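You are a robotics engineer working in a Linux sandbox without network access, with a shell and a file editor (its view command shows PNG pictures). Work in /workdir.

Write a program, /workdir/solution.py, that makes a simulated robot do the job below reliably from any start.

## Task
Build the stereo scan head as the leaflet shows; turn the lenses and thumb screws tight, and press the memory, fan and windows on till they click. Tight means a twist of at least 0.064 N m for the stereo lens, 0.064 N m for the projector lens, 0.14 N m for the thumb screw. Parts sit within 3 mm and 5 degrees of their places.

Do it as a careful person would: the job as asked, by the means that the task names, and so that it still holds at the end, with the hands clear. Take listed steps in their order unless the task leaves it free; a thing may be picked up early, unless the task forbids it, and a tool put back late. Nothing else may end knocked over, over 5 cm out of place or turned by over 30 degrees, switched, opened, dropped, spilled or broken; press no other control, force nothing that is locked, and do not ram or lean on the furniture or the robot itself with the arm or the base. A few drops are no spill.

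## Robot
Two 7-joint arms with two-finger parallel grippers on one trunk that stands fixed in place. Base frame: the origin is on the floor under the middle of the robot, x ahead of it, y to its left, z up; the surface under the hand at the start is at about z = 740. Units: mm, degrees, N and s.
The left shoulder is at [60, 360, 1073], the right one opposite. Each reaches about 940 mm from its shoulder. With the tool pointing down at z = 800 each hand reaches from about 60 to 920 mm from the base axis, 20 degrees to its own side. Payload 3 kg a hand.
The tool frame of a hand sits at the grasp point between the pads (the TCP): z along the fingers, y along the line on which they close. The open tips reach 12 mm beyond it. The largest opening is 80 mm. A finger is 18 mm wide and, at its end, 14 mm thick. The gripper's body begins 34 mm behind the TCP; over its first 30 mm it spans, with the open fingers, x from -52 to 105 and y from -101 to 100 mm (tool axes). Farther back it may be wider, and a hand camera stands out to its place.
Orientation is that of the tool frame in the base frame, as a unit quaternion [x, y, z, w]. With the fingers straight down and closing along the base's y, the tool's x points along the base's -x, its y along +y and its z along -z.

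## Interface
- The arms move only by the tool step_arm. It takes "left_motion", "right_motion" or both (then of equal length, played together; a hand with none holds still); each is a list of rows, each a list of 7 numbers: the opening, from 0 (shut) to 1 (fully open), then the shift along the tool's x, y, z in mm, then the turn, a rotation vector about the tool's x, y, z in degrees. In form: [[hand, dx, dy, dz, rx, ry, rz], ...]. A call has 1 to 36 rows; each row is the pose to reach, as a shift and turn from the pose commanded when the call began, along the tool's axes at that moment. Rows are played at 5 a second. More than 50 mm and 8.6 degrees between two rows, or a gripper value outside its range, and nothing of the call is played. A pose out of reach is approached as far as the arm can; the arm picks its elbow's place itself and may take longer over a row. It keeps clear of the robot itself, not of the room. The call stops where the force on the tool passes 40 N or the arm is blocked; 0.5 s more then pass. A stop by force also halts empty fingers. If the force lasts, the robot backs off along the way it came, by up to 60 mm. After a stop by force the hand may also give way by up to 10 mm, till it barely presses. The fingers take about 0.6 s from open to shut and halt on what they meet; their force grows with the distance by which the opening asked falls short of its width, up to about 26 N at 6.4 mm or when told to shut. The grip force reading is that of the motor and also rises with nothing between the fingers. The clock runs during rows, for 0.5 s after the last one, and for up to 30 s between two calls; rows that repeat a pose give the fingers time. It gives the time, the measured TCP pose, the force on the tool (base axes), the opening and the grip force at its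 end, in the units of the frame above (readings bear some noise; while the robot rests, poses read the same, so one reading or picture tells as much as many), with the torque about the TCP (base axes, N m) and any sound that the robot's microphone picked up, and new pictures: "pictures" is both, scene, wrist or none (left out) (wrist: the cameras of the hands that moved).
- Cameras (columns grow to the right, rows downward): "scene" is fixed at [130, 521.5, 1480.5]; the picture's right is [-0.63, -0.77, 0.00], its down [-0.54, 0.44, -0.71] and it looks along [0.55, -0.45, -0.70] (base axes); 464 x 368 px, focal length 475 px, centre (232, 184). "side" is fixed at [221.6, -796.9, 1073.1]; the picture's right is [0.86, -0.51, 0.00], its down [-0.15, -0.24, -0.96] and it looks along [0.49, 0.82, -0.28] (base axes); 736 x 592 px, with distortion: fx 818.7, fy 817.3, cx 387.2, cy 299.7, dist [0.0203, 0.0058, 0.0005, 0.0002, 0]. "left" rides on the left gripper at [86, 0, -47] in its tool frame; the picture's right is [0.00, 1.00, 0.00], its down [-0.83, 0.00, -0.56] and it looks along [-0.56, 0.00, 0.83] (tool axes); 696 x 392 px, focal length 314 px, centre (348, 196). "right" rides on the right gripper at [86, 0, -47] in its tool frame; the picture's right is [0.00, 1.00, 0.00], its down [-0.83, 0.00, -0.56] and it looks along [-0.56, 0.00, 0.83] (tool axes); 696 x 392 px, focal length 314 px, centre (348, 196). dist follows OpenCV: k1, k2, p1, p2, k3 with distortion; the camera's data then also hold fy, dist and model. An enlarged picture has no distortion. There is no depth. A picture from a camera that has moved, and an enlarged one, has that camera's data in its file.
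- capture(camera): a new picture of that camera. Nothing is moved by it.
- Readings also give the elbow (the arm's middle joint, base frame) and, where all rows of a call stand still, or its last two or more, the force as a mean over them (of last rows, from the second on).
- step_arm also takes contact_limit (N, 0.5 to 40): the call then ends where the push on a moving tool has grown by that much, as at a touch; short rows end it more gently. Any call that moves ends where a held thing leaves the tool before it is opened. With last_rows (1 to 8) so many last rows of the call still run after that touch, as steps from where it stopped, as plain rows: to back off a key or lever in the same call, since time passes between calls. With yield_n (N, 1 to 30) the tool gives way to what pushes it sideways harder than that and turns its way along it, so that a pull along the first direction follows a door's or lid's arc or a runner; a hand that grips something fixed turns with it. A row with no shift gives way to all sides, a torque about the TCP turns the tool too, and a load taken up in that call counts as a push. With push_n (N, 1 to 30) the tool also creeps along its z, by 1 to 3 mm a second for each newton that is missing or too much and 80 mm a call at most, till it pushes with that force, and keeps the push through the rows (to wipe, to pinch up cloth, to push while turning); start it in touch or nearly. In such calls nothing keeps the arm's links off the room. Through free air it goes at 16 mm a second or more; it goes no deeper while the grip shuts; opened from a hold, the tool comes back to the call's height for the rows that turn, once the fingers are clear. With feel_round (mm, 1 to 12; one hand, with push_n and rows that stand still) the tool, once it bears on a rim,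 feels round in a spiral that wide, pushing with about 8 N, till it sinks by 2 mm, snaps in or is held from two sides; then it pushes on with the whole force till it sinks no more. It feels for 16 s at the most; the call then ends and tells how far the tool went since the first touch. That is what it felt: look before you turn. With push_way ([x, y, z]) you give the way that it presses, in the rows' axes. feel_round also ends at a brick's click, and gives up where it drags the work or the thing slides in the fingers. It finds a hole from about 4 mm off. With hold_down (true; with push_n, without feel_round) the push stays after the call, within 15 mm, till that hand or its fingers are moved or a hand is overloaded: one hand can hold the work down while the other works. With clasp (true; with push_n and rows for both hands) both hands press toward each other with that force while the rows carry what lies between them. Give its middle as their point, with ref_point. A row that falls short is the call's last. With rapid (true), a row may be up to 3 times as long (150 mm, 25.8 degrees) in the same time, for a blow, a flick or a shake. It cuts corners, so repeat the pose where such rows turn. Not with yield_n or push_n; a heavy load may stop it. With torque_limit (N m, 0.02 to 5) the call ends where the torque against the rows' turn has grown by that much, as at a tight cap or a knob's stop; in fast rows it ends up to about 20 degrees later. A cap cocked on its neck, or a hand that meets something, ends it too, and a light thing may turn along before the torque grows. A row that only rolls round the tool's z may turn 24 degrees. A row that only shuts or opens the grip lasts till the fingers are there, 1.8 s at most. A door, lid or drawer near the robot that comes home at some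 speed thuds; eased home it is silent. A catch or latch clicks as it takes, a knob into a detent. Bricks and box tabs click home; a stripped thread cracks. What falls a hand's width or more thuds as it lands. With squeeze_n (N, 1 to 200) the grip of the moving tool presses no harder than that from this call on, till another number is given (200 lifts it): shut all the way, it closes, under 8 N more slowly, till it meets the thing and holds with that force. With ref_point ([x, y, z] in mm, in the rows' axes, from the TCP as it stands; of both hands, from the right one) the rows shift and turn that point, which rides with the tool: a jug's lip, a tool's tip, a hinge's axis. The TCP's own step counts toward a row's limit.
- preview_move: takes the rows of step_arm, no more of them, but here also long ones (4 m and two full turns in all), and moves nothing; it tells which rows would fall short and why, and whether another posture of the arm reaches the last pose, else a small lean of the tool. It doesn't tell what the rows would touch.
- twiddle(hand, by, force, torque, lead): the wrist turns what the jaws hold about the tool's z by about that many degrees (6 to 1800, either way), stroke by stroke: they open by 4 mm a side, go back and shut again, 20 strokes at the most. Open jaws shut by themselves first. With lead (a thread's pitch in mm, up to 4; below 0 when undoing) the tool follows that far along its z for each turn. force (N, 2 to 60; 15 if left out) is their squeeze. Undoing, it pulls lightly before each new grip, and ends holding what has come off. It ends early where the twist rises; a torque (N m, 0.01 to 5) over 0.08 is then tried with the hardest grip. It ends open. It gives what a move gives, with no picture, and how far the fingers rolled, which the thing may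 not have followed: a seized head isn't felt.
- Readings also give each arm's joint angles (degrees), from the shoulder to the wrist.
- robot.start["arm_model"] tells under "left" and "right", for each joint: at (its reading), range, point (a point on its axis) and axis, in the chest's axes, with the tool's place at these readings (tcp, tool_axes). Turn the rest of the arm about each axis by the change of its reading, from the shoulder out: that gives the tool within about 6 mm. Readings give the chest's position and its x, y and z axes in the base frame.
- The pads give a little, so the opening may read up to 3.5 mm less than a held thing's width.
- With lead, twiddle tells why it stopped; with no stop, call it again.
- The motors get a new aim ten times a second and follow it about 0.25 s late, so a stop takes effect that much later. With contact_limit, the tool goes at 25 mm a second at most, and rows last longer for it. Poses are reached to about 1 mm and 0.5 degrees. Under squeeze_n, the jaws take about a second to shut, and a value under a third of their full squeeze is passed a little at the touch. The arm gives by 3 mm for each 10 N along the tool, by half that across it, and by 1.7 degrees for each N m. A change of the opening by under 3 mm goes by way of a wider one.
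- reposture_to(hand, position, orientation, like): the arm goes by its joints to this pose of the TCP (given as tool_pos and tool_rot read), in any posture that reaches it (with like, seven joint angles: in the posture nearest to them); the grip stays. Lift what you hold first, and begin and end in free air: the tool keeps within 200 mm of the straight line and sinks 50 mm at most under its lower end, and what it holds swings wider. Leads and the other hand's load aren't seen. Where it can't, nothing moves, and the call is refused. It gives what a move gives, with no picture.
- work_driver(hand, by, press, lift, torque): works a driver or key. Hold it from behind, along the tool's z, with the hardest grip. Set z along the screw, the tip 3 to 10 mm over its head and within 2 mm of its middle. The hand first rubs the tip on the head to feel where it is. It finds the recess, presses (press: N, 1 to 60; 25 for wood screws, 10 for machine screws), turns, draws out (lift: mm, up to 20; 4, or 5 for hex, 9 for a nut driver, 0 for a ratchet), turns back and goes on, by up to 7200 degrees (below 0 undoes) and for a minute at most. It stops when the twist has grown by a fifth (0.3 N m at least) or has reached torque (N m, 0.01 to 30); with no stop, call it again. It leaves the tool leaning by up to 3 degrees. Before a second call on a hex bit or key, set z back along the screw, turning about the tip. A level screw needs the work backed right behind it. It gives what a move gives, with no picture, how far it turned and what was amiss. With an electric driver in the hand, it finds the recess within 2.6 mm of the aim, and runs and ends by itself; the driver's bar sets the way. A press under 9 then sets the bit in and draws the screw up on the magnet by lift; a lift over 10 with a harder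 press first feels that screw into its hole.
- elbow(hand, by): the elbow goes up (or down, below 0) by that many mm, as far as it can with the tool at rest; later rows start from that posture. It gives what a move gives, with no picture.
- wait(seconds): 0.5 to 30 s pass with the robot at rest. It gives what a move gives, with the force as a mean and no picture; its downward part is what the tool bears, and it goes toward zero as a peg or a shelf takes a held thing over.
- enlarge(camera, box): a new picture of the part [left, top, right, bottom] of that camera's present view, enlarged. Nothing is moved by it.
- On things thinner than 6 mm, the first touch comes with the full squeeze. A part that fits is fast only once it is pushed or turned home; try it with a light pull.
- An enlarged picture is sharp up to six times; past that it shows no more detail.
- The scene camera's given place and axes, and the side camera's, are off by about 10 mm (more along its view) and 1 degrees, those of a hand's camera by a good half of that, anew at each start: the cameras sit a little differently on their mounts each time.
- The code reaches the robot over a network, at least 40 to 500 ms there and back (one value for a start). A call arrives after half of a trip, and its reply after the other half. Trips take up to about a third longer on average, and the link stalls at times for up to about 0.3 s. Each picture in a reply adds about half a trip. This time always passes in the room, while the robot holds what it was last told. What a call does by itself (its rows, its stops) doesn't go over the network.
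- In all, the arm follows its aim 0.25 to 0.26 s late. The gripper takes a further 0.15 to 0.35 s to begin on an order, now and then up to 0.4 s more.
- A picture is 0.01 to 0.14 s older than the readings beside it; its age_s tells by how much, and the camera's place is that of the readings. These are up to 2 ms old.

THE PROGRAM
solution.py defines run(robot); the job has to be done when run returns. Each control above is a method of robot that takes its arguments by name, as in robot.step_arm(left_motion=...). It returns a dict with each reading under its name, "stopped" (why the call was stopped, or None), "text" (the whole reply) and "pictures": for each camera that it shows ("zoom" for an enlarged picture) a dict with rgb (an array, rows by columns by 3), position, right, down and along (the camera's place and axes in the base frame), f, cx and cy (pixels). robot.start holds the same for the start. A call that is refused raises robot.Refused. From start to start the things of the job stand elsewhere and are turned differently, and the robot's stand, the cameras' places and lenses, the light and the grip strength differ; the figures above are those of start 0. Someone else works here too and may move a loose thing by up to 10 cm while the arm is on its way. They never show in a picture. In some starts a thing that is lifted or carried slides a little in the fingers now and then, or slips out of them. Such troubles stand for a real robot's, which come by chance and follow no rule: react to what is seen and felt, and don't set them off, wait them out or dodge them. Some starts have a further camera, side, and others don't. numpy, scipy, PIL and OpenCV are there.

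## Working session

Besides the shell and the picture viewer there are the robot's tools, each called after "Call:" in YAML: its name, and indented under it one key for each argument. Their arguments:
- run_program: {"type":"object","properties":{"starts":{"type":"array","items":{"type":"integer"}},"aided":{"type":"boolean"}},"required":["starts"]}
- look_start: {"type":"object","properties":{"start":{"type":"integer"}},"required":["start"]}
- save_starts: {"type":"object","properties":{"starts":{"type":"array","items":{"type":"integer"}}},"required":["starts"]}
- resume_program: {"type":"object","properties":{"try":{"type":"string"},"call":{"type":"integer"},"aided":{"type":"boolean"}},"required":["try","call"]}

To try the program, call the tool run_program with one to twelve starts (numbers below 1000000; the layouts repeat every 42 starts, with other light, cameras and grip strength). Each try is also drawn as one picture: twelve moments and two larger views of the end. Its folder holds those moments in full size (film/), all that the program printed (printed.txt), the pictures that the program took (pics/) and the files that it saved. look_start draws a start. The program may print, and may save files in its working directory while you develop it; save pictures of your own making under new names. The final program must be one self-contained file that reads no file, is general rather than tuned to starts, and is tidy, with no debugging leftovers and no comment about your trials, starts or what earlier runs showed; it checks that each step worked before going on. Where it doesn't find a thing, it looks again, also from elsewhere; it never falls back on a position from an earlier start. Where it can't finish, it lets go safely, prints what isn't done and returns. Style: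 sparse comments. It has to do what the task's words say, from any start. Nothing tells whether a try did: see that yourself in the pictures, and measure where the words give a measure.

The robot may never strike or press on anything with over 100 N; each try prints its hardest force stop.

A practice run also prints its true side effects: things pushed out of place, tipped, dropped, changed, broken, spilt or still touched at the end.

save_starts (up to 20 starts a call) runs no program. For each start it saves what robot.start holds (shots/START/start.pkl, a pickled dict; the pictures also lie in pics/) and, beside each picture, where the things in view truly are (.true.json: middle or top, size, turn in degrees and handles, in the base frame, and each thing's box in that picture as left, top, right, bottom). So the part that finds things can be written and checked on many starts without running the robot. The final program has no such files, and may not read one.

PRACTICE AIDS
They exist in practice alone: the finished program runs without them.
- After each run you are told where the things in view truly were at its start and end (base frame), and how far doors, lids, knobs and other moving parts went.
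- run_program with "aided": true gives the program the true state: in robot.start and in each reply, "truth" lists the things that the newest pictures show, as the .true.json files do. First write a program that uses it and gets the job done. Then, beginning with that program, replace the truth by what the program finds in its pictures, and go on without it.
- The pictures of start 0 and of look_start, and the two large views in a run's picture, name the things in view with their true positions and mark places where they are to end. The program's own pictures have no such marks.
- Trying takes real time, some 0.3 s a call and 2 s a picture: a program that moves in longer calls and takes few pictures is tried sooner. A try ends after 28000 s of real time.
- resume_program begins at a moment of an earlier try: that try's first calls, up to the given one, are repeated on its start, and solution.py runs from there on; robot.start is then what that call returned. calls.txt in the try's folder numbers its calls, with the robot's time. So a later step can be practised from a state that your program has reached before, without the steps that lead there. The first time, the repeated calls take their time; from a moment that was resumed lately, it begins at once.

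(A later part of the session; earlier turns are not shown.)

```bash
cd /workdir; cat src/a_head.py src/c_things.py src/c_x_fallen.py
```

```text
"""Builds the stereo scan head.

Every thing is found by fitting a 3D edge model to the hand cameras' pictures; the same fit calibrates the
cameras and measures how a part sits in the fingers. Poses are 4x4 matrices, in mm.
"""
import collections
import contextlib
import copy
import functools
import math
import re

import cv2
import numpy as np
from scipy.spatial.transform import Rotation

TABLE = 740.0


# ---------------------------------------------------------------- poses

def unit(v):
    return v / np.maximum(np.linalg.norm(v, axis=-1, keepdims=True), 1e-9)


def turn(rotvec):
    T = np.eye(4)
    T[:3, :3] = Rotation.from_rotvec(rotvec, degrees=True).as_matrix()
    return T


def pose(x=0.0, y=0.0, z=0.0, yaw=0.0):
    T = turn([0, 0, yaw])
    T[:3, 3] = x, y, z
    return T


def raised(T, height):
    return pose(z=height) @ T


def distance(A, B):
    return math.hypot(*(A[:2, 3] - B[:2, 3]))


def inv(T):
    return np.linalg.inv(T)


def apply(T, points):
    return np.asarray(points, float) @ T[:3, :3].T + T[:3, 3]


def rotvec_of(T):
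    return Rotation.from_matrix(T[:3, :3]).as_rotvec(degrees=True)


def yaw_of(T):
    return math.degrees(math.atan2(T[1, 0], T[0, 0]))


def tilt_of(T):
    return math.degrees(math.acos(np.clip(T[2, 2], -1, 1)))


def wrap(angle, period=360.0):
    return (angle + period / 2) % period - period / 2


def upright(T, z):
    return pose(*T[:2, 3], z, yaw_of(T))


def patch(xs, ys, zs):
    return np.stack(np.meshgrid(xs, ys, zs), -1).reshape(-1, 3).astype(float)


def nudge(T, step):
    """T shifted and turned (radians) along its own axes."""
    D = turn(np.degrees(step[3:6]))
    D[:3, 3] = step[:3]
    return T @ D


# ---------------------------------------------------------------- the kit

class Kind:
    """A sort of part. `period` is the turn after which it looks the same (0: round). `cue` is its colour, the height
    at which that shows and the least share of the outline that it fills. `grip` is the place along x, the lowest and
    highest level for the pads, and the widths across y and, if it may be held that way too, across x."""

    def __init__(self, name, shapes, period, cue, grip=None, mute=(), gap=1.5):
        self.name, self.period, self.cue, self.grip = name, period, cue, grip
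        self.model = Model(shapes, mute, gap)
        self.solids = self.model.solids
        self.round = all(s[0] == 'rod' for s in self.solids)
        self.height = max(s[6] for s in self.solids)
        self.radius = max(math.hypot(abs(x) + a, abs(y) + b) if shape == 'box' else abs(x) + a
                          for shape, x, y, a, b, _, _ in self.solids)
        self.skin = np.concatenate([p for s in self.solids for z in s[5:] for p, _ in outline(s, z, 4)])


def pocket(w, d, x):
    return [box(w + 6.7, d + 6.7, 16, 23, x), rect(w + 2.8, d + 2.8, 23, x)]


def window(name, outer, inner, colour):
    return Kind(name, [rod(outer, 5, 13), ring(inner, 13)],
                0, (colour, 11, 0.3), (0, 7.2, 13, 2 * outer, 2 * outer), [rod(outer - 5, 0, 5)])


STANDOFFS = [rod(3.75, 16, 24.8, x, y) for x, y in ((-96, -16), (-96, 16), (-28, 9), (-28, -16))]
TRIM = [rect(300, 5.5, 16, 0, -35.75)] + STANDOFFS
CHASSIS = Kind('chassis', TRIM + [box(379.4, 77.4, 0, 16), rod(11.4, 16, 26, 89), ring(9.4, 26, 89)]
               + pocket(30, 30, -125) + pocket(30, 30, 125) + pocket(38, 42, 18) + pocket(22, 22, 58)
               + [s for k in (-1, 1) for s in (rod(7, 28, 83.7, 170 * k), box(15, 50.8, 16, 22, 173.4 * k))],
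               360, ('blue', 16, 0), None, [box(11, 45, 22, 28, 173.4 * k) for k in (-1, 1)], 2.0)
HOLES = [ring(r, 73, x) for r, x in ((2.6, -170), (14, -125), (16, 18), (9, 58), (14, 125), (2.6, 170))]
COVER = Kind('cover', [box(369, 58, 0, 73)] + HOLES,
             360, ('blue', 55, 0.6), (0, 45, 73, 58, None), gap=2.0)
BOARD = Kind('processor board', [box(78, 42, 0, 1.6), box(33.6, 33.6, 1.6, 11, -13), box(8.1, 37.1, 1.6, 9.3, 22),
                                 ring(2.15, 1.6, -34, -16), ring(2.15, 1.6, 34, 9)],
             360, ('green', 2, 0.2), (-13, 3, 11, 33.6, None))
SINK = Kind('heat sink', [box(28, 27.8, 1, 20)],
            180, ('orange', 15, 0.35), (0, 9.5, 20, 28, 28), gap=1.0)
FAN = Kind('fan', [box(32.7, 32.7, 0, 12), ring(5, 12.6)],
           90, ('black', 10, 0.5), (0, 2, 12, 32.7, 32.7))
MEMORY = Kind('memory module', [box(3, 32, 0, 24)],
              180, ('blue', 16, 0.15), (0, 10, 24, None, 3), gap=1.0)
SCREW = Kind('thumb screw', [rod(10.6, 15.2, 24.4), rod(2, 0.8, 12)],
             0, ('white', 24, 0), (0, 13.5, 24.4, 21.2, 21.2), [rod(5.3, 12, 15.2)], 1.0)
RACK = Kind('rack', [box(100, 48, 0, 18.2, -38), box(10.8, 39.7, 18.2, 25)],
            360, ('blue', 34, 0), gap=2.0)
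FULL_RACK = Kind('rack', RACK.solids + [box(3, 32, 25, 42), rod(10.6, 21.4, 30.6, -36), rod(10.6, 21.4, 30.6, -76)],
                 360, ('blue', 34, 0.02))
PROJECTOR = Kind('pattern projector', [box(37.3, 41.3, 0.9, 24), rod(11, 24, 30)],
                 180, ('yellow', 18, 0.4), (0, 9, 23.8, 42, 38))
CAMERA = Kind('camera module', [box(29.3, 29.3, 0.9, 26.4), rod(15, 26.6, 31.8), ring(12.9, 31.8)],
              90, ('red', 16, 0.08), (0, 9, 26, 30, 30))
SLIDE = Kind('stripe slide', [rod(7, 1, 14.8), ring(5.5, 15)],
             180, ('purple', 9, 0.15), (0, 7.5, 15, 14, 14), gap=1.0)
LENS = Kind('stereo lens', [rod(14.9, 3.6, 34), ring(12.2, 34)],
            0, ('black', 20, 0.4), (0, 21, 34, 29.5, 29.5), [rod(12.5, 0, 3.6)])
BEAM_LENS = Kind('projector lens', [rod(15.5, 0, 34), ring(11.8, 34)],
                 0, ('dark', 34, 0.05), (0, 21, 34, 31, 31))
CARTRIDGE = Kind('drying cartridge', [rod(8, 0, 29.8)],
                 0, ('orange', 18, 0.5), (0, 14, 30, 16, 16), gap=1.0)
TEXTURE = Kind('texture camera', [box(21.5, 21.5, 0.8, 40), rod(7, 40, 57)],
               90, ('green', 24, 0.25), (0, 20, 40, 22, 22))
RED = window('red window', 18.5, 11.5, 'red')
GREEN = window('green window', 13.5, 6.6, 'green')
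WHITE = window('white window', 20.5, 13.6, 'white')
RACKED = MEMORY, SCREW  # these cannot stand by themselves

LEAFLET = Model([rect(420, 300, 0, 0, 150)] + [rect(w, 262.5, 0, 0, 138.8) for w in (201.7, 403.4)]
                + [rect(403.4, 87.5, 0, 0, 138.8), rect(0, 262.5, 0, 0, 138.8)], gap=6.0)

HUES = {'red': (-20, 11), 'orange': (11, 36), 'yellow': (36, 62), 'green': (85, 165), 'blue': (198, 238),
        'purple': (250, 300)}


# ---------------------------------------------------------------- finding things

def colour_mask(view, colour):
    if colour not in view.masks:
        hue, saturation, value = view.hsv
        if colour in ('dark', 'black'):
            mask = (value < (0.62 if colour == 'dark' else 0.38)) & ((saturation < 0.45) | (value < 0.25))
        elif colour == 'white':
            level = cv2.medianBlur(np.clip(value * 128, 0, 255).astype(np.uint8), 81) / 128
            mask = (value > 1.12 * level) & (saturation < 0.2)
        else:
            low, high = HUES[colour]
            mask = ((hue - low) % 360 < high - low) & (saturation > 0.38) & (value > 0.15)
        view.masks[colour] = mask.astype(np.uint8)
    return view.masks[colour]


def colour_share(kind, T, views, colour):
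    """How much of the thing's outline has the colour, in the view that shows most."""
    shares = [0.0]
    for v in views:
        points = apply(T, kind.skin)
        if v.shows(points).mean() > 0.6:
            inside = np.zeros(v.size[::-1], np.uint8)
            cv2.fillConvexPoly(inside, cv2.convexHull(np.round(v.project(points)).astype(np.int32)), 1)
            shares.append(colour_mask(v, colour)[inside > 0].mean())
    return max(shares)


def right_colour(kind, T, views):
    if kind is BEAM_LENS and colour_share(kind, T, views, 'black') > 0.45:
        return False
    return kind.radius > 100 or colour_share(kind, T, views, kind.cue[0]) >= kind.cue[2]


def plan_view(view, colour, z):
    """The colour's mask as seen from above at height z, 1 mm a pixel, and the place of its first pixel."""
    corner = np.array([440.0, -620.0])
    xs, ys = corner[0] + np.arange(540), corner[1] + np.arange(1240)
    grid = np.stack(np.meshgrid(xs, ys, [z], indexing='ij'), -1)[:, :, 0]
    uv = view.project(grid)
    near = np.linalg.norm(grid - view.camera[:3, 3], axis=-1) < 2.6 * (view.camera[2, 3] - z)
    inside = near & ((uv >= 0) & (uv < view.size - 1)).all(-1)
    return sample(colour_mask(view, colour), uv) * inside.astype(np.uint8), corner


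def disc(size):
    return cv2.getStructuringElement(cv2.MORPH_ELLIPSE, (size, size))


def bars(mask, corner, z, length):
    """Poses of the long blobs in a plan view."""
    count, labels, stats, _ = cv2.connectedComponentsWithStats(mask)
    for i in range(1, count):
        if stats[i, 2:4].max() > 0.35 * length:
            points = np.argwhere(labels == i) + corner
            middle = points.mean(0)
            way = np.linalg.eigh(np.cov(points.T))[1][:, 1]
            along = (points - middle) @ way
            yaw = math.degrees(math.atan2(way[1], way[0]))
            for end in (along.min() + length / 2, along.max() - length / 2):
                yield pose(*(middle + end * way), z, -90 + wrap(yaw + 90, 180))


def guesses(kind, view, floor):
    """Rough poses at which the view's colours suggest the thing."""
    colour, height, _ = kind.cue
    mask, corner = plan_view(view, colour, floor + height)
    if kind is CHASSIS:
        thin = mask & ~cv2.dilate(cv2.morphologyEx(mask, cv2.MORPH_OPEN, disc(15)), disc(7))
        return [T @ pose(0, 35.75) for T in bars(cv2.dilate(thin, disc(5)), corner, floor, 304)]
    if kind is COVER:
        return list(bars(cv2.morphologyEx(cv2.dilate(mask, disc(5)), cv2.MORPH_OPEN, disc(21)), corner, floor, 385))
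    _, _, stats, middles = cv2.connectedComponentsWithStats(cv2.morphologyEx(mask, cv2.MORPH_CLOSE, disc(5)))
    largest = 5 * kind.radius + 2 * kind.height
    return [pose(*(m[::-1] + corner), floor, -90) for s, m in zip(stats[1:], middles[1:])
            if s[4] > 25 and s[2:4].max() < largest]


def settle(kind, T, views, radius, span):
    """Searches round a rough pose, over turns up to `span`, and fits."""
    views = [v for v in views if v.shows(apply(T, kind.skin)).mean() > (0.25 if kind.radius < 70 else 0.05)]
    if not views:
        return T, 0.0
    stride = math.degrees(2.5 / kind.radius)
    span = 0 if kind.round else min(span, kind.period / 2)
    yaws = np.arange(-(span // stride), span // stride + 1) * stride
    T = fit(kind.model, search(kind.model, T, views, radius, 2.0 if radius > 5 else 1.0, yaws), views)
    return T, support(kind.model, T, views)[0]


def find(kind, views, floor, allowed=lambda T: True, span=50):
    """Likely poses of the thing with their scores, the best first."""
    tried, found = [], []
    for view in views:
        for T in guesses(kind, view, floor):
            if not allowed(T) or any(distance(T, A) < 8 and abs(yaw_of(T) - yaw_of(A)) < 2 for A in tried):
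                continue
            tried.append(T)
            big = kind.radius > 100
            T, score = settle(kind, T, views, 20 if big else 14, 3 if big else span)
            if score > 0.3 and allowed(T) and right_colour(kind, T, views):
                found.append((score, T))
    best = []
    for score, T in sorted(found, key=lambda f: -f[0]):
        if all(np.linalg.norm(T[:2, 3] - B[:2, 3]) > kind.radius for _, B in best):
            best.append((score, T))
    return best


def calibrate(views, T):
    """Fits the views' camera mount on the bare chassis, first by its coloured trim, and gives the chassis' pose."""
    trim, coloured = Model(TRIM, CHASSIS.solids[4:], 1.0), [v.colours_only() for v in views]
    for radius in (20, 6):
        alone = [search(trim, T, [v], radius, 1.5, np.arange(-2, 2.1, 0.5)) for v in coloured]
        T = adjust(trim, T, coloured, (3, 3, 2, 1.5, 1), alone)
    return adjust(CHASSIS.model, T, views, (1.5, 1.2, 1.2, 1, 1, 0.8, 0.7, 0.6, 0.6))


def find_leaflet(views):
    T = search(LEAFLET, pose(920, 40, TABLE + 7, -90) @ turn([60, 0, 0]), views, 120, 5.0, range(-15, 16, 3))
    return fit(LEAFLET, T, views, reaches=(6, 4, 2.5, 2))


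def along_stripes(kind, T, view):
    """The pose of the slide or the heat sink, turned so that its y runs along its stripes or fins."""
    if kind not in (SLIDE, SINK):
        return T
    axis = np.linspace(-0.65, 0.65, 81) * kind.radius
    grid = np.stack(np.meshgrid(axis, axis, [kind.height]), -1)[:, :, 0]
    dy, dx = np.gradient(sample(view.tone, view.project(apply(T, grid)))[..., 0])
    across = np.angle(((dx + 1j * dy) ** 2)[np.hypot(grid[..., 0], grid[..., 1]) < axis[-1]].sum(), deg=True) / 2
    return T @ pose(yaw=across if kind is SLIDE else 90 * round(across / 90))


# ---------------------------------------------------------------- finding a thing however it lies

def spread(low, high, gap):
    n = max(1, round((high - low) / gap))
    return low + (np.arange(n) + 0.5) * (high - low) / n


def surface(solids, gap):
    """Evenly spread points on the solids' outside, and their normals."""
    points, normals = [], []
    for s in solids:
        _, x, y, a, b, z0, z1 = s
        for z, up in ((z0, -1), (z1, 1)):
            face = patch(spread(x - a, x + a, gap), spread(y - b, y + b, gap), [z])
            points.append(face[signed_distance([s], face) < 0.01])
            normals.append(np.tile([0, 0, up], (len(points[-1]), 1)))
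        for p, way in (part for z in spread(z0, z1, gap) for part in outline(s, z, gap)):
            points.append(p)
            normals.append(np.cross(way, [0, 0, 1]))
    points, normals = np.concatenate(points), np.concatenate(normals)
    outside = signed_distance(solids, points + 0.3 * normals) >= 0
    return points[outside], normals[outside]


class Likeness:
    """A part as seen from any side: its edges, with further `marks`, and its colours. Later coats hide earlier ones."""

    def __init__(self, kind, marks, *coats):
        self.model = Model(dict.fromkeys(kind.model.shapes + kind.solids + marks), gap=kind.model.gap)
        self.solids = kind.solids
        self.colours = list(dict.fromkeys(c[0] for c in coats if c[0]))
        points, normals = surface(kind.solids, (kind.radius + kind.height / 2) / 16)
        colour = np.zeros(len(points), int)
        for name, shape in coats[1:]:
            colour[signed_distance([shape], points) < 0.05] = self.colours.index(name) if name else -1
        keep = np.random.default_rng(0).permutation(np.flatnonzero(colour >= 0))
        self.points, self.normals, self.colour = points[keep], normals[keep], colour[keep]
        self.main = self.colours[0].split()[0]
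        self.middle = points[colour == 0].mean(0) if kind in (BOARD, TEXTURE) else points.mean(0)

    def agreement(self, T, views, shifts=np.zeros((1, 3)), count=2000, bonus=0.0):
        """For each of the shifts, the share of the surface in view that has its colour, with a bonus for its area."""
        good, seen = np.zeros(len(shifts)), 1e-6
        for view in views:
            eye = apply(inv(T), view.camera[:3, 3])
            facing = (unit(eye - self.points) * self.normals).sum(1)
            front = np.flatnonzero(facing > 0.15)
            pick = front[:count]
            points, outside = apply(T, self.points[pick]), self.points[pick] + 0.3 * self.normals[pick]
            free = view.shows(points) & unhidden(outside, eye, [(np.eye(4), self.solids)])
            uv, weight = view.project(points + shifts[:, None]), facing[pick] * free * max(1, len(front) / count)
            for i in set(self.colour[pick]):
                these = self.colour[pick] == i
                good += sample(colour_map(view, self.colours[i]), uv[:, these]) @ weight[these]
            seen += weight.sum()
        return good / seen + bonus * np.log(good / len(self.points) + 0.02)

    def score(self, T, views):
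        return (support(self.model, T, views)[0] + 2 * self.agreement(T, views)[0]) / 3


CHIPS = [box(3.1, 9.6, 10, 20.5, 0, y) for y in (-7, 7)]
CONTACTS = box(3.1, 29, 1, 5)
LIKENESS = {kind: Likeness(kind, *rest) for kind, *rest in (
    (BOARD, [], ['green'], ('grey', box(33.6, 33.6, 2, 11, -13)), (None, rect(30, 30, 11, -13)),
     ('grey', box(8.1, 37.1, 2, 9.3, 22))),
    (SINK, [], ['orange smooth'], ('ribbed', box(27, 28, 5, 20))),
    (FAN, [], ['black'], (None, rod(15, 0, 12)), ('black', ring(5, 0)), ('pale', ring(4.6, 12))),
    (MEMORY, CHIPS + [CONTACTS], ['blue'], ('black', CHIPS[0]), ('black', CHIPS[1]), ('yellow', CONTACTS)),
    (SCREW, [], ['grey'], ('ribbed', rod(10.6, 15.5, 24)), ('ribbed', rod(2, 0, 12))),
    (PROJECTOR, [], ['yellow'], ('grey', rod(11, 24.5, 30)), (None, ring(8, 30))),
    (CAMERA, [], ['red'], ('grey', rod(15, 26.6, 31.8)), (None, ring(12.9, 31.8))),
    (SLIDE, [], ['purple'], ('grey', ring(5.5, 14.8))),
    (LENS, [], ['black'], ('pale', rod(12.5, 0, 3.4)), ('black', ring(10, 0))),
    (BEAM_LENS, [ring(11, 0), ring(15.5, 16.8)], ['grey'], ('ribbed', rod(15.5, 0.5, 16.8)),
     ('grey smooth', rod(15.5, 17, 33.5))),
    (CARTRIDGE, [], ['orange']),
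    (COVER, [], ['blue']),
    (TEXTURE, [], ['green'], ('black', rod(7, 40.5, 57))),
    *((kind, [ring(kind.model.shapes[1][3] - 1, 0)], [colour], (None, rod(kind.model.shapes[1][3], 0, 13)))
      for kind, colour in ((RED, 'red'), (GREEN, 'green'), (WHITE, 'grey'))))}


def steepness(view, blur=0.0):
    tone = cv2.GaussianBlur(view.tone, (0, 0), blur) if blur else view.tone
    return np.sqrt(sum(np.square(d).sum(-1) for d in np.gradient(tone, axis=(0, 1))))


def colour_map(view, words):
    """How well each pixel suits the colour and finish, from 0 to 1."""
    if (words,) not in view.masks:
        hue, saturation, value = view.hsv
        vivid = np.clip((saturation - 0.22) / 0.16, 0, 1) * (value > 0.15)
        light = np.clip((value - 0.45) / 0.25, 0, 1)
        steep = cv2.GaussianBlur(steepness(view, 0.6), (0, 0), 3)
        ribbed = steep ** 2 / (steep ** 2 + 9 * np.percentile(steep, 30) ** 2)
        maps = {name: vivid * ((hue - low) % 360 < high - low) for name, (low, high) in HUES.items()}
        maps['green'] = np.clip((saturation - 0.1) / 0.1, 0, 1) * (value > 0.25) * (np.abs(hue - 130) < 35)
        maps.update(grey=1 - vivid, pale=(1 - vivid) * light, black=(1 - vivid) * (1 - light),
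                    ribbed=ribbed, smooth=1 - ribbed)
        view.masks[words,] = np.float32(np.mean([maps[w] for w in words.split()], axis=0))
    return view.masks[words,]


RIMS = {'rod': np.array([(math.cos(t), math.sin(t)) for t in np.arange(12) * math.pi / 6]),
        'box': np.array([(1, 1), (1, -1), (-1, 1), (-1, -1)])}


def shadow(view, things, grow):
    """The pixels that the things cover."""
    mask = np.zeros(view.size[::-1], np.uint8)
    for thing in things:
        for kind, x, y, a, b, z0, z1 in thing.kind.solids:
            rim = RIMS[kind] * [a + grow, b + grow] + [x, y]
            points = apply(thing.T, [(*p, z) for p in rim for z in (z0, z1 + grow)])
            if (apply(inv(view.camera), points)[:, 2] > 10).all():
                cv2.fillConvexPoly(mask, cv2.convexHull(np.round(view.project(points)).astype(np.int32)), 1)
    return mask


def outlines(view, things):
    """The pixels on and beside the things' edges."""
    mask = np.zeros(view.size[::-1], np.uint8)
    for edges in (Edges(t.kind.model, t.T, view) for t in things):
        for (u, v), scale in zip(edges.uv, edges.scale):
            cv2.circle(mask, (round(u), round(v)), round(2.5 * scale), 1, -1)
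    return mask


ALIKE = {'red': 'red orange', 'orange': 'red orange yellow', 'yellow': 'orange yellow'}


def strangeness(kind, view, things, leaflet):
    """How much each pixel looks like the thing and not like those that are known."""
    colour = LIKENESS[kind].main
    covers, chassis, racks = ([t for t in things if t.kind is large] for large in (COVER, CHASSIS, RACK))
    parts = [t for t in things if t not in covers + chassis + racks]
    spots = view.on_plane(np.stack(np.meshgrid(*map(np.arange, view.size)), -1), TABLE)
    across, _, ahead = np.moveaxis(apply(inv(leaflet), spots), -1, 0)
    on_table = (spots[..., 0] > 466) & (spots[..., 0] < 1100) & ((ahead > 8) | (np.abs(across) > 240))
    if kind is MEMORY:
        blue = colour_map(view, 'blue') * (1 - shadow(view, covers, 2))
        known = shadow(view, parts + chassis, 0)
        return np.maximum(blue, 2 * colour_map(view, 'yellow')) * (1 - 0.5 * known) * on_table
    if colour == 'black':
        return colour_map(view, colour) * (1 - shadow(view, parts + covers, 2)) * on_table
    if colour != 'grey':
        alike = [t for t in parts + covers if LIKENESS[t.kind].main in ALIKE.get(colour, colour)]
        return colour_map(view, colour) * (1 - shadow(view, alike, 2)) * (0.5 + 0.5 * on_table)
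    steep = steepness(view)
    edges = np.uint8(steep > 3 + 3 * np.median(steep)) * (1 - outlines(view, racks))
    edges = cv2.morphologyEx(edges, cv2.MORPH_CLOSE, disc(9)) * colour_map(view, 'grey') * on_table
    edges *= (1 - 0.6 * shadow(view, parts + covers + chassis, 4)) * (1 - shadow(view, parts + covers, 2))
    high = [t for t in parts if t.middle[2] > TABLE + 80]
    on_blue = shadow(view, covers, -2) > shadow(view, high, 2)
    return np.where(on_blue, colour_map(view, 'pale'), edges)


def places(kind, views, things, leaflet, near, radius, step):
    """Scores and points, the best first, at which several views show something like the thing."""
    axis = np.arange(-radius, radius + 1, step)
    size = np.sort(np.ptp(kind.skin, axis=0)) / 2
    points = patch(near[0] + axis, near[1] + axis, TABLE + np.arange(2, 110, step))
    points = points[(points[:, 0] > 455) & (np.abs(points[:, 2] - near[2]) <= radius)]
    room = Obstacles(things).clearance(points[:, None])
    points = points[(room > size[0] - step - 3) & (room < size[2] + step)]
    total, count = np.zeros(len(points)), np.zeros(len(points))
    for v in views:
        blur = 0.6 * min(size[2], 22) * v.f / np.linalg.norm(v.camera[:3, 3] - near)
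        blurred = cv2.GaussianBlur(np.float32(strangeness(kind, v, things, leaflet)), (0, 0), blur)
        seen = v.shows(points)
        total, count = total + seen * np.sqrt(np.minimum(sample(blurred, v.project(points)), 1)), count + seen
    scores, found = (total / (count + 0.5)) ** 2 / (1 + (np.linalg.norm((points - near)[:, :2], axis=1) / 250) ** 2), []
    while len(found) < 4 and scores.max(initial=0) > 0.04:
        found.append((scores.max(), points[scores.argmax()]))
        scores[np.linalg.norm(points - found[-1][1], axis=1) < min(2 * size[2] + 8, 60)] = 0
    return found


def attitudes(kind, step):
    """Orientations, some `step` degrees apart, that differ in looks."""
    period = 0 if kind.round else kind.period
    for tilt in np.linspace(0, 180, 2 * round(90 / step) + 1):
        for yaw in np.linspace(0, 360, max(1, round(360 / step * math.sin(math.radians(tilt)))), endpoint=False):
            for spin in np.linspace(0, period, max(1, round(period / step)), endpoint=False):
                yield pose(yaw=yaw) @ turn([tilt, 0, 0]) @ pose(yaw=spin)


def by_lettering(T, views):
    """The cartridge's pose, turned over if the word on its side reads upside down."""
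    angle, z = np.meshgrid(np.radians(np.arange(0, 360, 2)), np.arange(22, 7.9, -0.25))
    normals = np.stack([np.cos(angle), np.sin(angle), 0 * z], -1)
    points, ink, seen = apply(T, 8 * normals + z[..., None] * [0, 0, 1]), 0, 0.1
    for v in views:
        facing = (unit(v.camera[:3, 3] - points) * (normals @ T[:3, :3].T)).sum(-1)
        weight = np.maximum(facing - 0.25, 0) * v.shows(points)
        red = sample(v.rgb[..., 0], v.project(points))
        ink, seen = ink + weight * np.clip(0.9 - red / (np.median(red, axis=0) + 1), 0, 1), seen + weight
    ink = np.float32(np.tile(ink / seen, 2))
    word = cv2.putText(np.zeros((49, 90), np.uint8), 'DRY', (22, 28), cv2.FONT_HERSHEY_SIMPLEX, 0.72, 1, 2)
    word = np.float32(np.tile(word, 2))
    as_is, over = (cv2.matchTemplate(a, word, cv2.TM_CCORR).max() for a in (ink, ink[::-1, ::-1].copy()))
    return T if as_is >= over else T @ pose(z=CARTRIDGE.height) @ turn([180, 0, 0])


def best_of(scored, count):
    return [M for _, M in sorted(scored, key=lambda s: -s[0])[:count]]


class Sighting:
    """Weighs poses of a thing near `point` against a few views. Poses named M are those of its middle."""

    def __init__(self, kind, views, point, obstacles):
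        self.kind, self.look, self.point, self.obstacles = kind, LIKENESS[kind], point, obstacles
        self.foot = pose(*-self.look.middle)
        ball = point + patch(*[np.linspace(-1, 1, 7) * (kind.radius + 5)] * 2, np.linspace(-4, kind.radius, 4))
        self.views = [copy.copy(v) for v in views]
        for v in self.views:
            v.blockers = [(T, [s]) for T, solids in v.blockers for s in solids
                          if unhidden(ball, v.camera[:3, 3], [(T, [s])]).mean() < 0.97]

    def sunk(self, T, shifts):
        points = apply(T, self.kind.skin[::3]) + shifts[:, None]
        depth = np.maximum(TABLE - 2 - points[..., 2].min(1), -8 - self.obstacles.clearance(points))
        return np.clip(0.04 * depth, 0, 0.2)

    def rough(self, M, step, n, edges=True):
        T, shifts = M @ self.foot, patch(*[step * np.arange(-n, n + 1)] * 3)
        scores = self.look.agreement(T, self.views, shifts, 60, 0.2)
        if edges:
            scores += contrast(self.look.model, T, self.views, shifts, step, 50) - self.sunk(T, shifts)
        return scores.max(), pose(*shifts[scores.argmax()]) @ M

    def exact(self, T):
        free = np.array([5, 5, 5, 0.2, 0.2, 1e-4 if self.kind.round else 0.2])
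        T = fit(self.look.model, T, self.views, free, T @ pose(z=self.kind.height / 2))
        shown = sum(len(Edges(self.look.model, T, v).uv) for v in self.views)
        return self.look.score(T, self.views) + 0.1 * math.log(shown + 1) - self.sunk(T, np.zeros((1, 3)))[0], T

    def turns(self, angle):
        angles = [-angle, 0, angle]
        return [turn(r) for r in patch(angles, angles, [0] if self.kind.round else angles)]

    def sure(self, T):
        """The pose, if the views bear it out."""
        edges, colours = support(self.look.model, T, self.views)[0], self.look.agreement(T, self.views)[0]
        note('   sighting', self.kind.name, edges, colours, T[:3, 3], tilt_of(T))
        return T if edges > 0.5 and colours > 0.6 and edges + colours > 1.3 else None

    def follow(self, T, reach, swing):
        """The thing's pose, from one that is off by up to `reach` mm and `swing` degrees."""
        found = [T @ inv(self.foot)]
        while reach > 2:
            found = best_of((self.rough(M @ R, reach / 3, 3) for M in found for R in self.turns(swing / 1.5)), 4)
            reach, swing = reach / 2, swing / 2
        return self.sure(best_of(map(self.exact, [T] + [M @ self.foot for M in found]), 1)[0])

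    def recognise(self):
        """The thing's pose, however it lies."""
        kind, foot, rough = self.kind, self.foot, self.rough
        found = [pose(*self.point) @ R for R in attitudes(kind, 15 if kind.round else 22.5)]
        for step in () if kind.round else (kind.radius / 3, kind.radius / 7):
            found = best_of((rough(M, step, 2, False) for M in found), max(200, len(found) // 3))
        found = best_of((rough(M, 3, 3 if kind.round else 2) for M in found[:300]), 40 if kind.round else 10)
        found = [best_of((rough(M @ R, 1.5, 1) for R in self.turns(6)), 1)[0] for M in found]
        found = best_of((self.exact(M @ foot) for M in found), 2)
        faces = [0, 0, 0], [180, 0, 0], [90, 0, 0], [-90, 0, 0], [0, 90, 0], [0, -90, 0]
        twins = [turn(r) @ pose(yaw=yaw) for yaw in range(0, kind.period, 90) for r in faces]
        twins, half = [turn(faces[1])] if kind.round else twins, pose(z=kind.height / 2)
        turned = best_of((rough(T @ half @ R @ inv(foot @ half), 1.5, 3) for T in found for R in twins), 6)
        found += [M @ foot for M in turned]
        T = best_of(map(self.exact, found), 1)[0]
        return self.sure(by_lettering(T, self.views) if kind is CARTRIDGE else T)
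```

```bash
cd /workdir; cat src/d_arm.py src/e_plan.py
```

```text
# ---------------------------------------------------------------- arms

DOWN = turn([0, 180, 0])
CAMERA_AT = np.array([86.0, 0.0, -48.0])
CAMERA_WAY = np.array([-0.563, 0.0, 0.827])


def hand_pose(position, yaw, pitch=0.0):
    """Fingers down. At yaw 0 the camera is on the robot's side; pitch swings the tips away from the camera."""
    return pose(*position, yaw) @ turn([0, -pitch, 0]) @ DOWN


def lean_and_yaw(T):
    """Splits a hand's orientation into a lean (rotation vector) after a turn about the vertical."""
    up = -T[:3, 2]
    lean = unit(np.array([-up[1], up[0], 0])) * math.degrees(math.acos(np.clip(up[2], -1, 1)))
    return lean, yaw_of(turn(-lean) @ T @ DOWN)


def finger_solids(width):
    half = width / 2
    return [s for k in (-1, 1)
            for s in (box(20, 15, -10, 11, 0, k * (half + 7)), box(22, 22, -40, -10, 0, k * (half + 17)))]


class Trouble(Exception):
    pass


class Lost(Trouble):
    """A thing is not where it was thought to be."""


class Missing(Lost):
    """A thing has gone before it was touched."""


class Stuck(Lost):
    """The thing in the fingers is fast to something."""


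class Regrip(Trouble):
    """The held thing has to be set down and taken anew."""


class Arm:
    """Tracks the commanded pose (`aim`), about which the measured one (`at`) scatters, and the thing it holds."""

    def __init__(self, robot, side):
        self.robot, self.side = robot, side
        self.sign = 1 if side == 'left' else -1
        self.shoulder = np.array([60.0, 360.0 * self.sign, 1073.0])
        self.mount = np.zeros(7)
        self.held = self.hold = self.seen = self.held_width = None
        self.clicked = False
        self.read(robot.start)
        self.opening = self.width
        self.resync()

    def read(self, reply):
        self.reply = reply
        self.at = np.eye(4)
        self.at[:3, :3] = Rotation.from_quat(reply[self.side + '_tool_rot']).as_matrix()
        self.at[:3, 3] = reply[self.side + '_tool_pos']
        self.width = reply[self.side + '_width']
        self.force = np.array(reply[self.side + '_wrist_force'], float)
        self.clicked |= 'snap' in reply.get('text', '')
        if self.held:
            self.held.T = self.at @ self.hold

    def resync(self):
        give = self.force @ self.at[:3, :3] * [0.15, 0.15, 0.3] * (np.linalg.norm(self.force) > 2)
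        self.aim, self.doubt = self.at @ pose(*-give), np.array([4.0, 0.1])

    def forearm(self, T):
        """The way that the forearm points with the elbow up, along the tool's axes."""
        x, y, z = T[:3, 3] - 207 * T[:3, 2] - self.shoulder
        span = min(max(math.hypot(x, y, z) - 70, 100), 719)
        dip = math.acos((393 ** 2 + span ** 2 - 327 ** 2) / (786 * span)) - math.atan2(z, math.hypot(x, y)) - 0.21
        return unit(np.array([x, y, -math.hypot(x, y) * math.tan(min(dip, 1.4))])) @ T[:3, :3]

    def wrist_turn(self, T):
        """How far the last joint is from the middle of its range at T, in degrees."""
        x, y, _ = self.forearm(T)
        return wrap(self.sign * math.degrees(math.atan2(-y, -x)) + 48)

    def wrist(self, T):
        return apply(T, [*-88 * unit(self.forearm(T)[:2]), -207])

    def spare_reach(self, T):
        offset = T[:3, 3] - 207 * T[:3, 2] - self.shoulder
        along = offset @ T[:3, 2]
        return 717 - math.hypot(math.sqrt(offset @ offset - along ** 2) - 88, along)

    def reaches(self, T, spare=6):
        return self.spare_reach(T) > spare and abs(self.wrist_turn(T)) < 160 and T[1, 3] * self.sign > -230

    def lifted(self, T, level):
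        """The pose raised to the level, or as near to it as the arm reaches."""
        higher = (raised(T, by) for by in np.arange(level - T[2, 3], 0, -10))
        return next((H for H in higher if self.spare_reach(H) > min(4, self.spare_reach(T))), T)

    def between(self, A, B, speed):
        (lean_a, yaw_a), (lean_b, yaw_b) = lean_and_yaw(A), lean_and_yaw(B)
        spin = self.sign * (self.wrist_turn(B) - self.wrist_turn(A))
        spin += wrap(yaw_b - yaw_a - spin)
        angle = abs(spin) + np.linalg.norm(lean_b - lean_a)
        n = max(1, math.ceil(np.linalg.norm(B[:3, 3] - A[:3, 3]) / speed), math.ceil(angle / 8))
        path = []
        for t in np.arange(1, n + 1) / n:
            T = turn(lean_a + t * (lean_b - lean_a)) @ pose(yaw=yaw_a + t * spin) @ DOWN
            T[:3, 3] = A[:3, 3] + t * (B[:3, 3] - A[:3, 3])
            path.append(T)
        return path

    def play(self, path, opening=None, **options):
        """One call through the poses of `path`. Tells whether it ran to its end."""
        self.opening = self.opening if opening is None else float(np.clip(opening, 0, 80))
        steps = [inv(self.aim) @ T for T in path]
        rows = [[min(1.0, self.opening / 80)] + [float(x) for x in (*D[:3, 3], *rotvec_of(D))] for D in steps]
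        self.read(self.robot.step_arm(**{self.side + '_motion': rows}, **options))
        whole = not self.reply['stopped'] and 'out of reach' not in self.reply['text']
        if self.held and (self.width < 0.3 * self.held_width or 'left the tool' in str(self.reply['stopped'])):
            self.resync()
            name, self.held = self.held.kind.name, None
            raise Lost(f'the {name} has left the fingers')
        error = inv(path[-1]) @ self.at
        if not whole or {'push_n', 'yield_n'} & set(options) or np.linalg.norm(error[:3, 3]) > 9:
            self.resync()
            return whole
        strides = np.linalg.norm(np.diff([self.aim[:3, 3]] + [T[:3, 3] for T in path], axis=0), axis=1)
        self.aim = path[-1].copy()
        if strides.sum() > 0.4 and np.linalg.norm(self.force) < 4.5:
            scatter = np.array([0.45 ** 2 + (0.04 * strides[-5:].max()) ** 2, 0.12 ** 2])
            self.doubt += [strides.sum() ** 2 * math.radians(1) ** 2 * self.doubt[1] + 0.005, 0.0005]
            gain = self.doubt / (self.doubt + scatter)
            self.aim = nudge(self.aim, np.r_[gain[0] * error[:3, 3], gain[1] * np.radians(rotvec_of(error))])
            self.doubt *= 1 - gain
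        return True

    def move(self, *legs, speed=40.0, opening=None, **options):
        """Goes through poses; a leg may also be (pose, mm per row)."""
        path, last = [], self.aim
        for leg in legs:
            goal, stride = leg if isinstance(leg, tuple) else (leg, speed)
            if not np.allclose(goal, last, atol=1e-6):
                path += self.between(last, goal, stride)
            last = goal
        path += [last] * 2
        while path:
            n = 1
            while n < min(36, len(path)) and np.linalg.norm(rotvec_of(inv(self.aim) @ path[n])) < 160:
                n += 1
            if not self.play(path[:n], opening, **options):
                return False
            path = path[n:]
        return True

    def wound(self):
        joints = self.reply[self.side + '_joint angles']
        return abs(joints[0]) > 75 or abs(joints[2]) > 55

    def unwind(self):
        """Back to the elbow-up posture; the hand has to be in free air."""
        position, offset = self.at[:3, 3].tolist(), self.at[:3, 3] - self.shoulder
        orientation = Rotation.from_matrix(self.at[:3, :3]).as_quat().tolist()
        bearing = math.degrees(math.atan2(offset[1], offset[0]))
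        like = [-self.sign * bearing, 0, 0, 120, 0, 60, float(self.wrist_turn(self.at)) - 48]
        with contextlib.suppress(self.robot.Refused):
            self.read(self.robot.reposture_to(hand=self.side, position=position, orientation=orientation, like=like))
            self.resync()

    def home_in(self, goal, within=0.35):
        """Small corrections till the measured place is right, the height aside."""
        for attempt in range(12):
            miss = goal[:3, 3] - self.at[:3, 3]
            if math.hypot(*miss[:2]) < within * (1 + attempt / 10) and abs(miss[2]) < 0.9:
                return
            self.play([raised(goal, 0.5)] + [goal] * 3)

    def grip(self, opening, **options):
        self.play([self.aim] * 3, opening, **options)

    def take(self, thing, hold):
        self.held, self.hold, self.held_width = thing, hold, self.width
        thing.T = self.at @ hold

    def lift(self, by):
        """Straight up with the held thing, unless more than its weight comes along."""
        start = self.aim
        self.move((raised(start, by), 5), contact_limit=10)
        if self.reply['stopped'] or self.force[2] < (-6 if self.held.kind is COVER else -3.2):
            self.move((start, 5), contact_limit=10)
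            raise Stuck(f'the {self.held.kind.name} is stuck')

    def slid(self, drop):
        down = inv(self.at) @ raised(self.at, -drop)
        self.seen = down @ self.seen
        self.take(self.held, down @ self.hold)

    def let_go(self, margin=3.5):
        self.held = None
        self.grip(self.width + 1 + 2 * margin)

    def twiddle(self, by, force, torque, lead):
        """Turns what is between the fingers. Tells the twist at which that has stopped, if it has."""
        self.held = None
        self.read(self.robot.twiddle(hand=self.side, by=by, force=force, torque=torque, lead=lead))
        self.resync()
        self.opening = self.width
        why = self.reply['stopped'] or ''
        felt = re.search(r'at about ([\d.]+) N m', why)
        return torque if 'torque asked for' in why else float(felt[1]) if felt else 0.0

    def press(self, force, rows=8, rock=0.0, **options):
        """Pushes straight down, rocking by so many degrees about the vertical."""
        way, here = [float(x) for x in -self.aim[2, :3]], pose(*self.aim[:3, 3])
        turns = rock * np.sin(2 * np.pi * np.minimum(np.arange(1, rows + 1) / 16, 1))
        path = [here @ pose(yaw=a) @ inv(here) @ self.aim for a in turns]
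        return self.play(path, push_n=force, push_way=way, **options)

    def look(self, target=None, radius=0.0):
        """A picture; enlarged round `target` where that is in view."""
        picture = None
        if target is not None:
            camera = nudge(self.at @ pose(*CAMERA_AT) @ turn([0, -34.25, 0]) @ pose(yaw=90), self.mount)
            x, y, depth = apply(inv(camera), target)
            half = max(radius * 314 / max(depth, 1), 33)
            if half < 170:
                u = np.clip(348 + 314 * x / depth, half * 1.775, 696 - half * 1.775)
                v = np.clip(196 + 314 * y / depth, half, 392 - half)
                frame = [u - half * 1.775, v - half, u + half * 1.775, v + half]
                picture = self.robot.enlarge(camera=self.side, box=[round(float(k)) for k in frame])['pictures']['zoom']
        picture = picture or self.robot.capture(camera=self.side)['pictures'][self.side]
        fingers = self.at, finger_solids(self.width)
        return View(dict(picture, position=apply(self.at, CAMERA_AT)), self.mount, [fingers])


# ---------------------------------------------------------------- planning

BODY = np.concatenate([patch(np.linspace(-32, 32, 8), np.linspace(-101, 101, 25), [-34]),
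                       patch([-32, 32], np.linspace(-101, 101, 25), [-60]),
                       patch([-52, -42], np.linspace(-32, 32, 8), [-55]), patch([42, 52, 62], [-6, 6], [-52]),
                       patch(np.linspace(70, 102, 5), np.linspace(-20, 20, 5), [-35]),
                       patch([108], [-20, 0, 20], [-58, -75]),
                       patch([-52], [-32, 0, 32], [-90]), patch([-32, 32], np.linspace(-101, 101, 9), [-100])]
                      + [outline(ring(50, z), z, 25)[0][0] for z in (-125, -160)])
WRIST = 65 * unit(patch([-1, 0, 1], [-1, 0, 1], [-0.7]))
PITCHES = sorted(range(-35, 36, 5), key=abs)
STROKE = 120  # degrees that the wrist turns a thread at a time
MARGINS = ((7, 0), (3.5, 1.5), (2, 4))  # room beside each pad before it closes, and what that costs


@functools.lru_cache(None)
def hand_skin(width):
    """Points on the underside of the gripper's body, the camera and the fingers, in the tool frame."""
    half, parts = width / 2, [BODY]
    for k in (-1, 1):
        parts += [patch([-9, 0, 9], k * (half + np.array([0, 7, 14])), [12, 3]),
                  patch([-10, 0, 10], k * (half + np.array([2, 10, 18])), [-8]),
                  patch([-10.5, 0, 10.5], k * (half + np.array([4, 15, 26])), [-20])]
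    return np.concatenate(parts)


def hand_solids(width):
    half = width / 2
    fingers = [s for k in (-1, 1)
               for s in (box(18, 14, -6, 12, 0, k * (half + 7)), box(21, 22, -34, -6, 0, k * (half + 15)))]
    return fingers + [box(64, 202, -100, -34), box(20, 64, -90, -55, -42), box(40, 12, -70, -52, 52),
                      box(38, 40, -75, -35, 89), rod(50, -260, -100)]


class Thing:
    def __init__(self, kind, T):
        self.kind, self.T = kind, T
        self.stood = None  # its last place on the table

    @property
    def stands(self):
        return tilt_of(self.T) < 1

    @property
    def middle(self):
        return apply(self.T, [0, 0, self.kind.height / 2])

    def covers(self, point):
        x, y, _ = apply(inv(self.T), point)
        return any(abs(x - s[1]) < s[3] + 3 and abs(y - s[2]) < s[4] + 3 for s in self.kind.solids)


class Obstacles:
    """Things, the table and the slanting leaflet. What stands upright counts as solid down to the table."""

    def __init__(self, things, leaflet=None):
        self.leaflet, self.bodies = leaflet, []
        for thing in things:
            solids, skin = thing.kind.solids, apply(thing.T, thing.kind.skin)
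            if tilt_of(thing.T) < 5:
                solids = [(*s[:5], TABLE - 50 - thing.T[2, 3], s[6]) for s in solids]
            self.bodies.append((inv(thing.T), solids, skin.min(0) - [25, 25, np.inf], skin.max(0) + 25))

    def clearance(self, points):
        """The least distance of each set of points (the last but one axis) from any obstacle."""
        least = points[..., 2] - TABLE
        if self.leaflet is not None:
            q = apply(inv(self.leaflet), points)
            least = np.minimum(least, np.maximum(q[..., 2], np.abs(q[..., 0]) - 215) - 4)
        flat, gaps = points.reshape(-1, 3), least.ravel()
        low, high = flat.min(0), flat.max(0)
        for frame, solids, start, end in self.bodies:
            if (low < end).all() and (high > start).all():
                near = np.flatnonzero(((flat > start) & (flat < end)).all(1))
                gaps[near] = np.minimum(gaps[near], signed_distance(solids, apply(frame, flat[near])))
        return gaps.reshape(least.shape).min(-1)


def grasp_pose(kind, yaw, tips, pitch):
    """The hand in the part's frame, with the pads' lowest corner at the level `tips`."""
    x, _, top = kind.grip[:3]
    middle = (tips + min(top, tips + 18)) / 2
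    G = hand_pose((x, 0, middle), yaw, pitch)
    level = tips + 12 * math.cos(math.radians(pitch)) + 9 * abs(math.sin(math.radians(pitch)))
    return G @ pose(z=(level - middle) / G[2, 2])


def backed(H, by):
    """The hand drawn up by so much, without shifting across its pads."""
    return pose(*by * unit([0, 0, 1] - H[2, 1] * H[:3, 1])) @ H


def clears(kind, G):
    """Whether the gripper's body and the camera stay off the part itself."""
    return Obstacles([Thing(kind, pose(z=TABLE))]).clearance(apply(raised(G, TABLE), BODY)) > 3


def grip_width(kind, yaw):
    return kind.grip[3] if yaw % 180 < 45 else kind.grip[4]


def stance_cost(arm, hands, width, obstacles, least=0.4):
    """What it costs to have the hand at each of these poses with that opening."""
    cost = np.array([abs(arm.wrist_turn(H)) / 150 + 3 / arm.spare_reach(H) if arm.reaches(H) else np.inf
                     for H in hands])
    able = np.isfinite(cost)
    if able.any():
        skin = hand_skin(width)
        points = [np.r_[apply(H, skin), arm.wrist(H) + WRIST] for H in np.array(hands)[able]]
        room = obstacles.clearance(np.array(points))
        cost[able] += np.where(room > least, 8 * np.exp(-room / 2.5), np.inf)
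    return cost


Plan = collections.namedtuple('Plan', 'cost arm grasp goal width margin handover loose', defaults=(None,) * 7)
NO_PLAN = Plan(np.inf)


def cheapest(plans):
    return min(plans, key=lambda p: p.cost, default=NO_PLAN)


def plan(arm, kind, start, goal, obstacles):
    """The cheapest grasp that serves both at `start` and at `goal`. A round part may end at any yaw."""
    low, top = kind.grip[1:3]
    yaws = [y for y in range(0, 360, 15 if kind.round else 90) if grip_width(kind, y)]
    best = NO_PLAN
    for pitch in PITCHES:
        for tips in np.arange(low, max(top - 6.5, low) + 0.1, 2.0):
            fixed = abs(pitch) / 6 + max(0, 14 - (top - tips)) ** 2 / 25
            for width in {grip_width(kind, yaw) for yaw in yaws}:
                if fixed >= best.cost:
                    continue
                ways = [grasp_pose(kind, yaw, tips, pitch) for yaw in yaws if grip_width(kind, yaw) == width]
                ways = [G for G in ways if clears(kind, G)]
                put = stance_cost(arm, [goal @ G for G in ways], width + 6, obstacles)
                for margin, penalty in MARGINS:
                    if not ways or fixed + penalty + put.min() >= best.cost:
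                        continue
                    take = stance_cost(arm, [start @ G for G in ways], min(width + 2 * margin, 80), obstacles)
                    total = take[:, None] + put + fixed + penalty
                    if kind.period:
                        total[~np.eye(len(ways), dtype=bool)] = np.inf
                    i, j = np.unravel_index(total.argmin(), total.shape)
                    if total[i, j] < best.cost:
                        best = Plan(total[i, j], arm, ways[i], goal @ ways[j] @ inv(ways[i]), width, margin)
    return best


def plan_strokes(arm, kind, T, tips, obstacles):
    """An upright grasp from which the open fingers can turn by a whole stroke without touching anything."""
    grasps = [grasp_pose(kind, yaw, tips, 0) for yaw in range(0, 360, 15)]
    cost = stance_cost(arm, [T @ G for G in grasps], kind.grip[3] + 16, obstacles)
    cost = np.max([np.roll(cost, k) for k in range(STROKE // 15 + 1)], axis=0)
    return cheapest([NO_PLAN, Plan(cost.min(), arm, grasps[cost.argmin()], T, kind.grip[3], 7)])


def plan_stretch(arm, start, obstacles):
    """A grasp for a cover beyond upright reach: off its middle, or with the hand rolled across its top."""
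    best = NO_PLAN
    for u in (0, 30, 60):
        for roll in range(0, 21, 2):
            fixed = u / 40 + roll / 3
            if fixed < best.cost:
                rolled = pose(-arm.sign * u, 0, 63) @ turn([roll, 0, 0]) @ pose(z=-63)
                grasps = [rolled @ grasp_pose(COVER, yaw, tips, pitch)
                          for yaw in (0, 180) for pitch in PITCHES for tips in (52, 56)]
                grasps = [G for G in grasps if clears(COVER, G)]
                cost = stance_cost(arm, [start @ G for G in grasps], 76, obstacles) + fixed
                if cost.min() < best.cost:
                    best = Plan(cost.min(), arm, grasps[cost.argmin()], None, 58 + roll / 5, 8)
    return best
```

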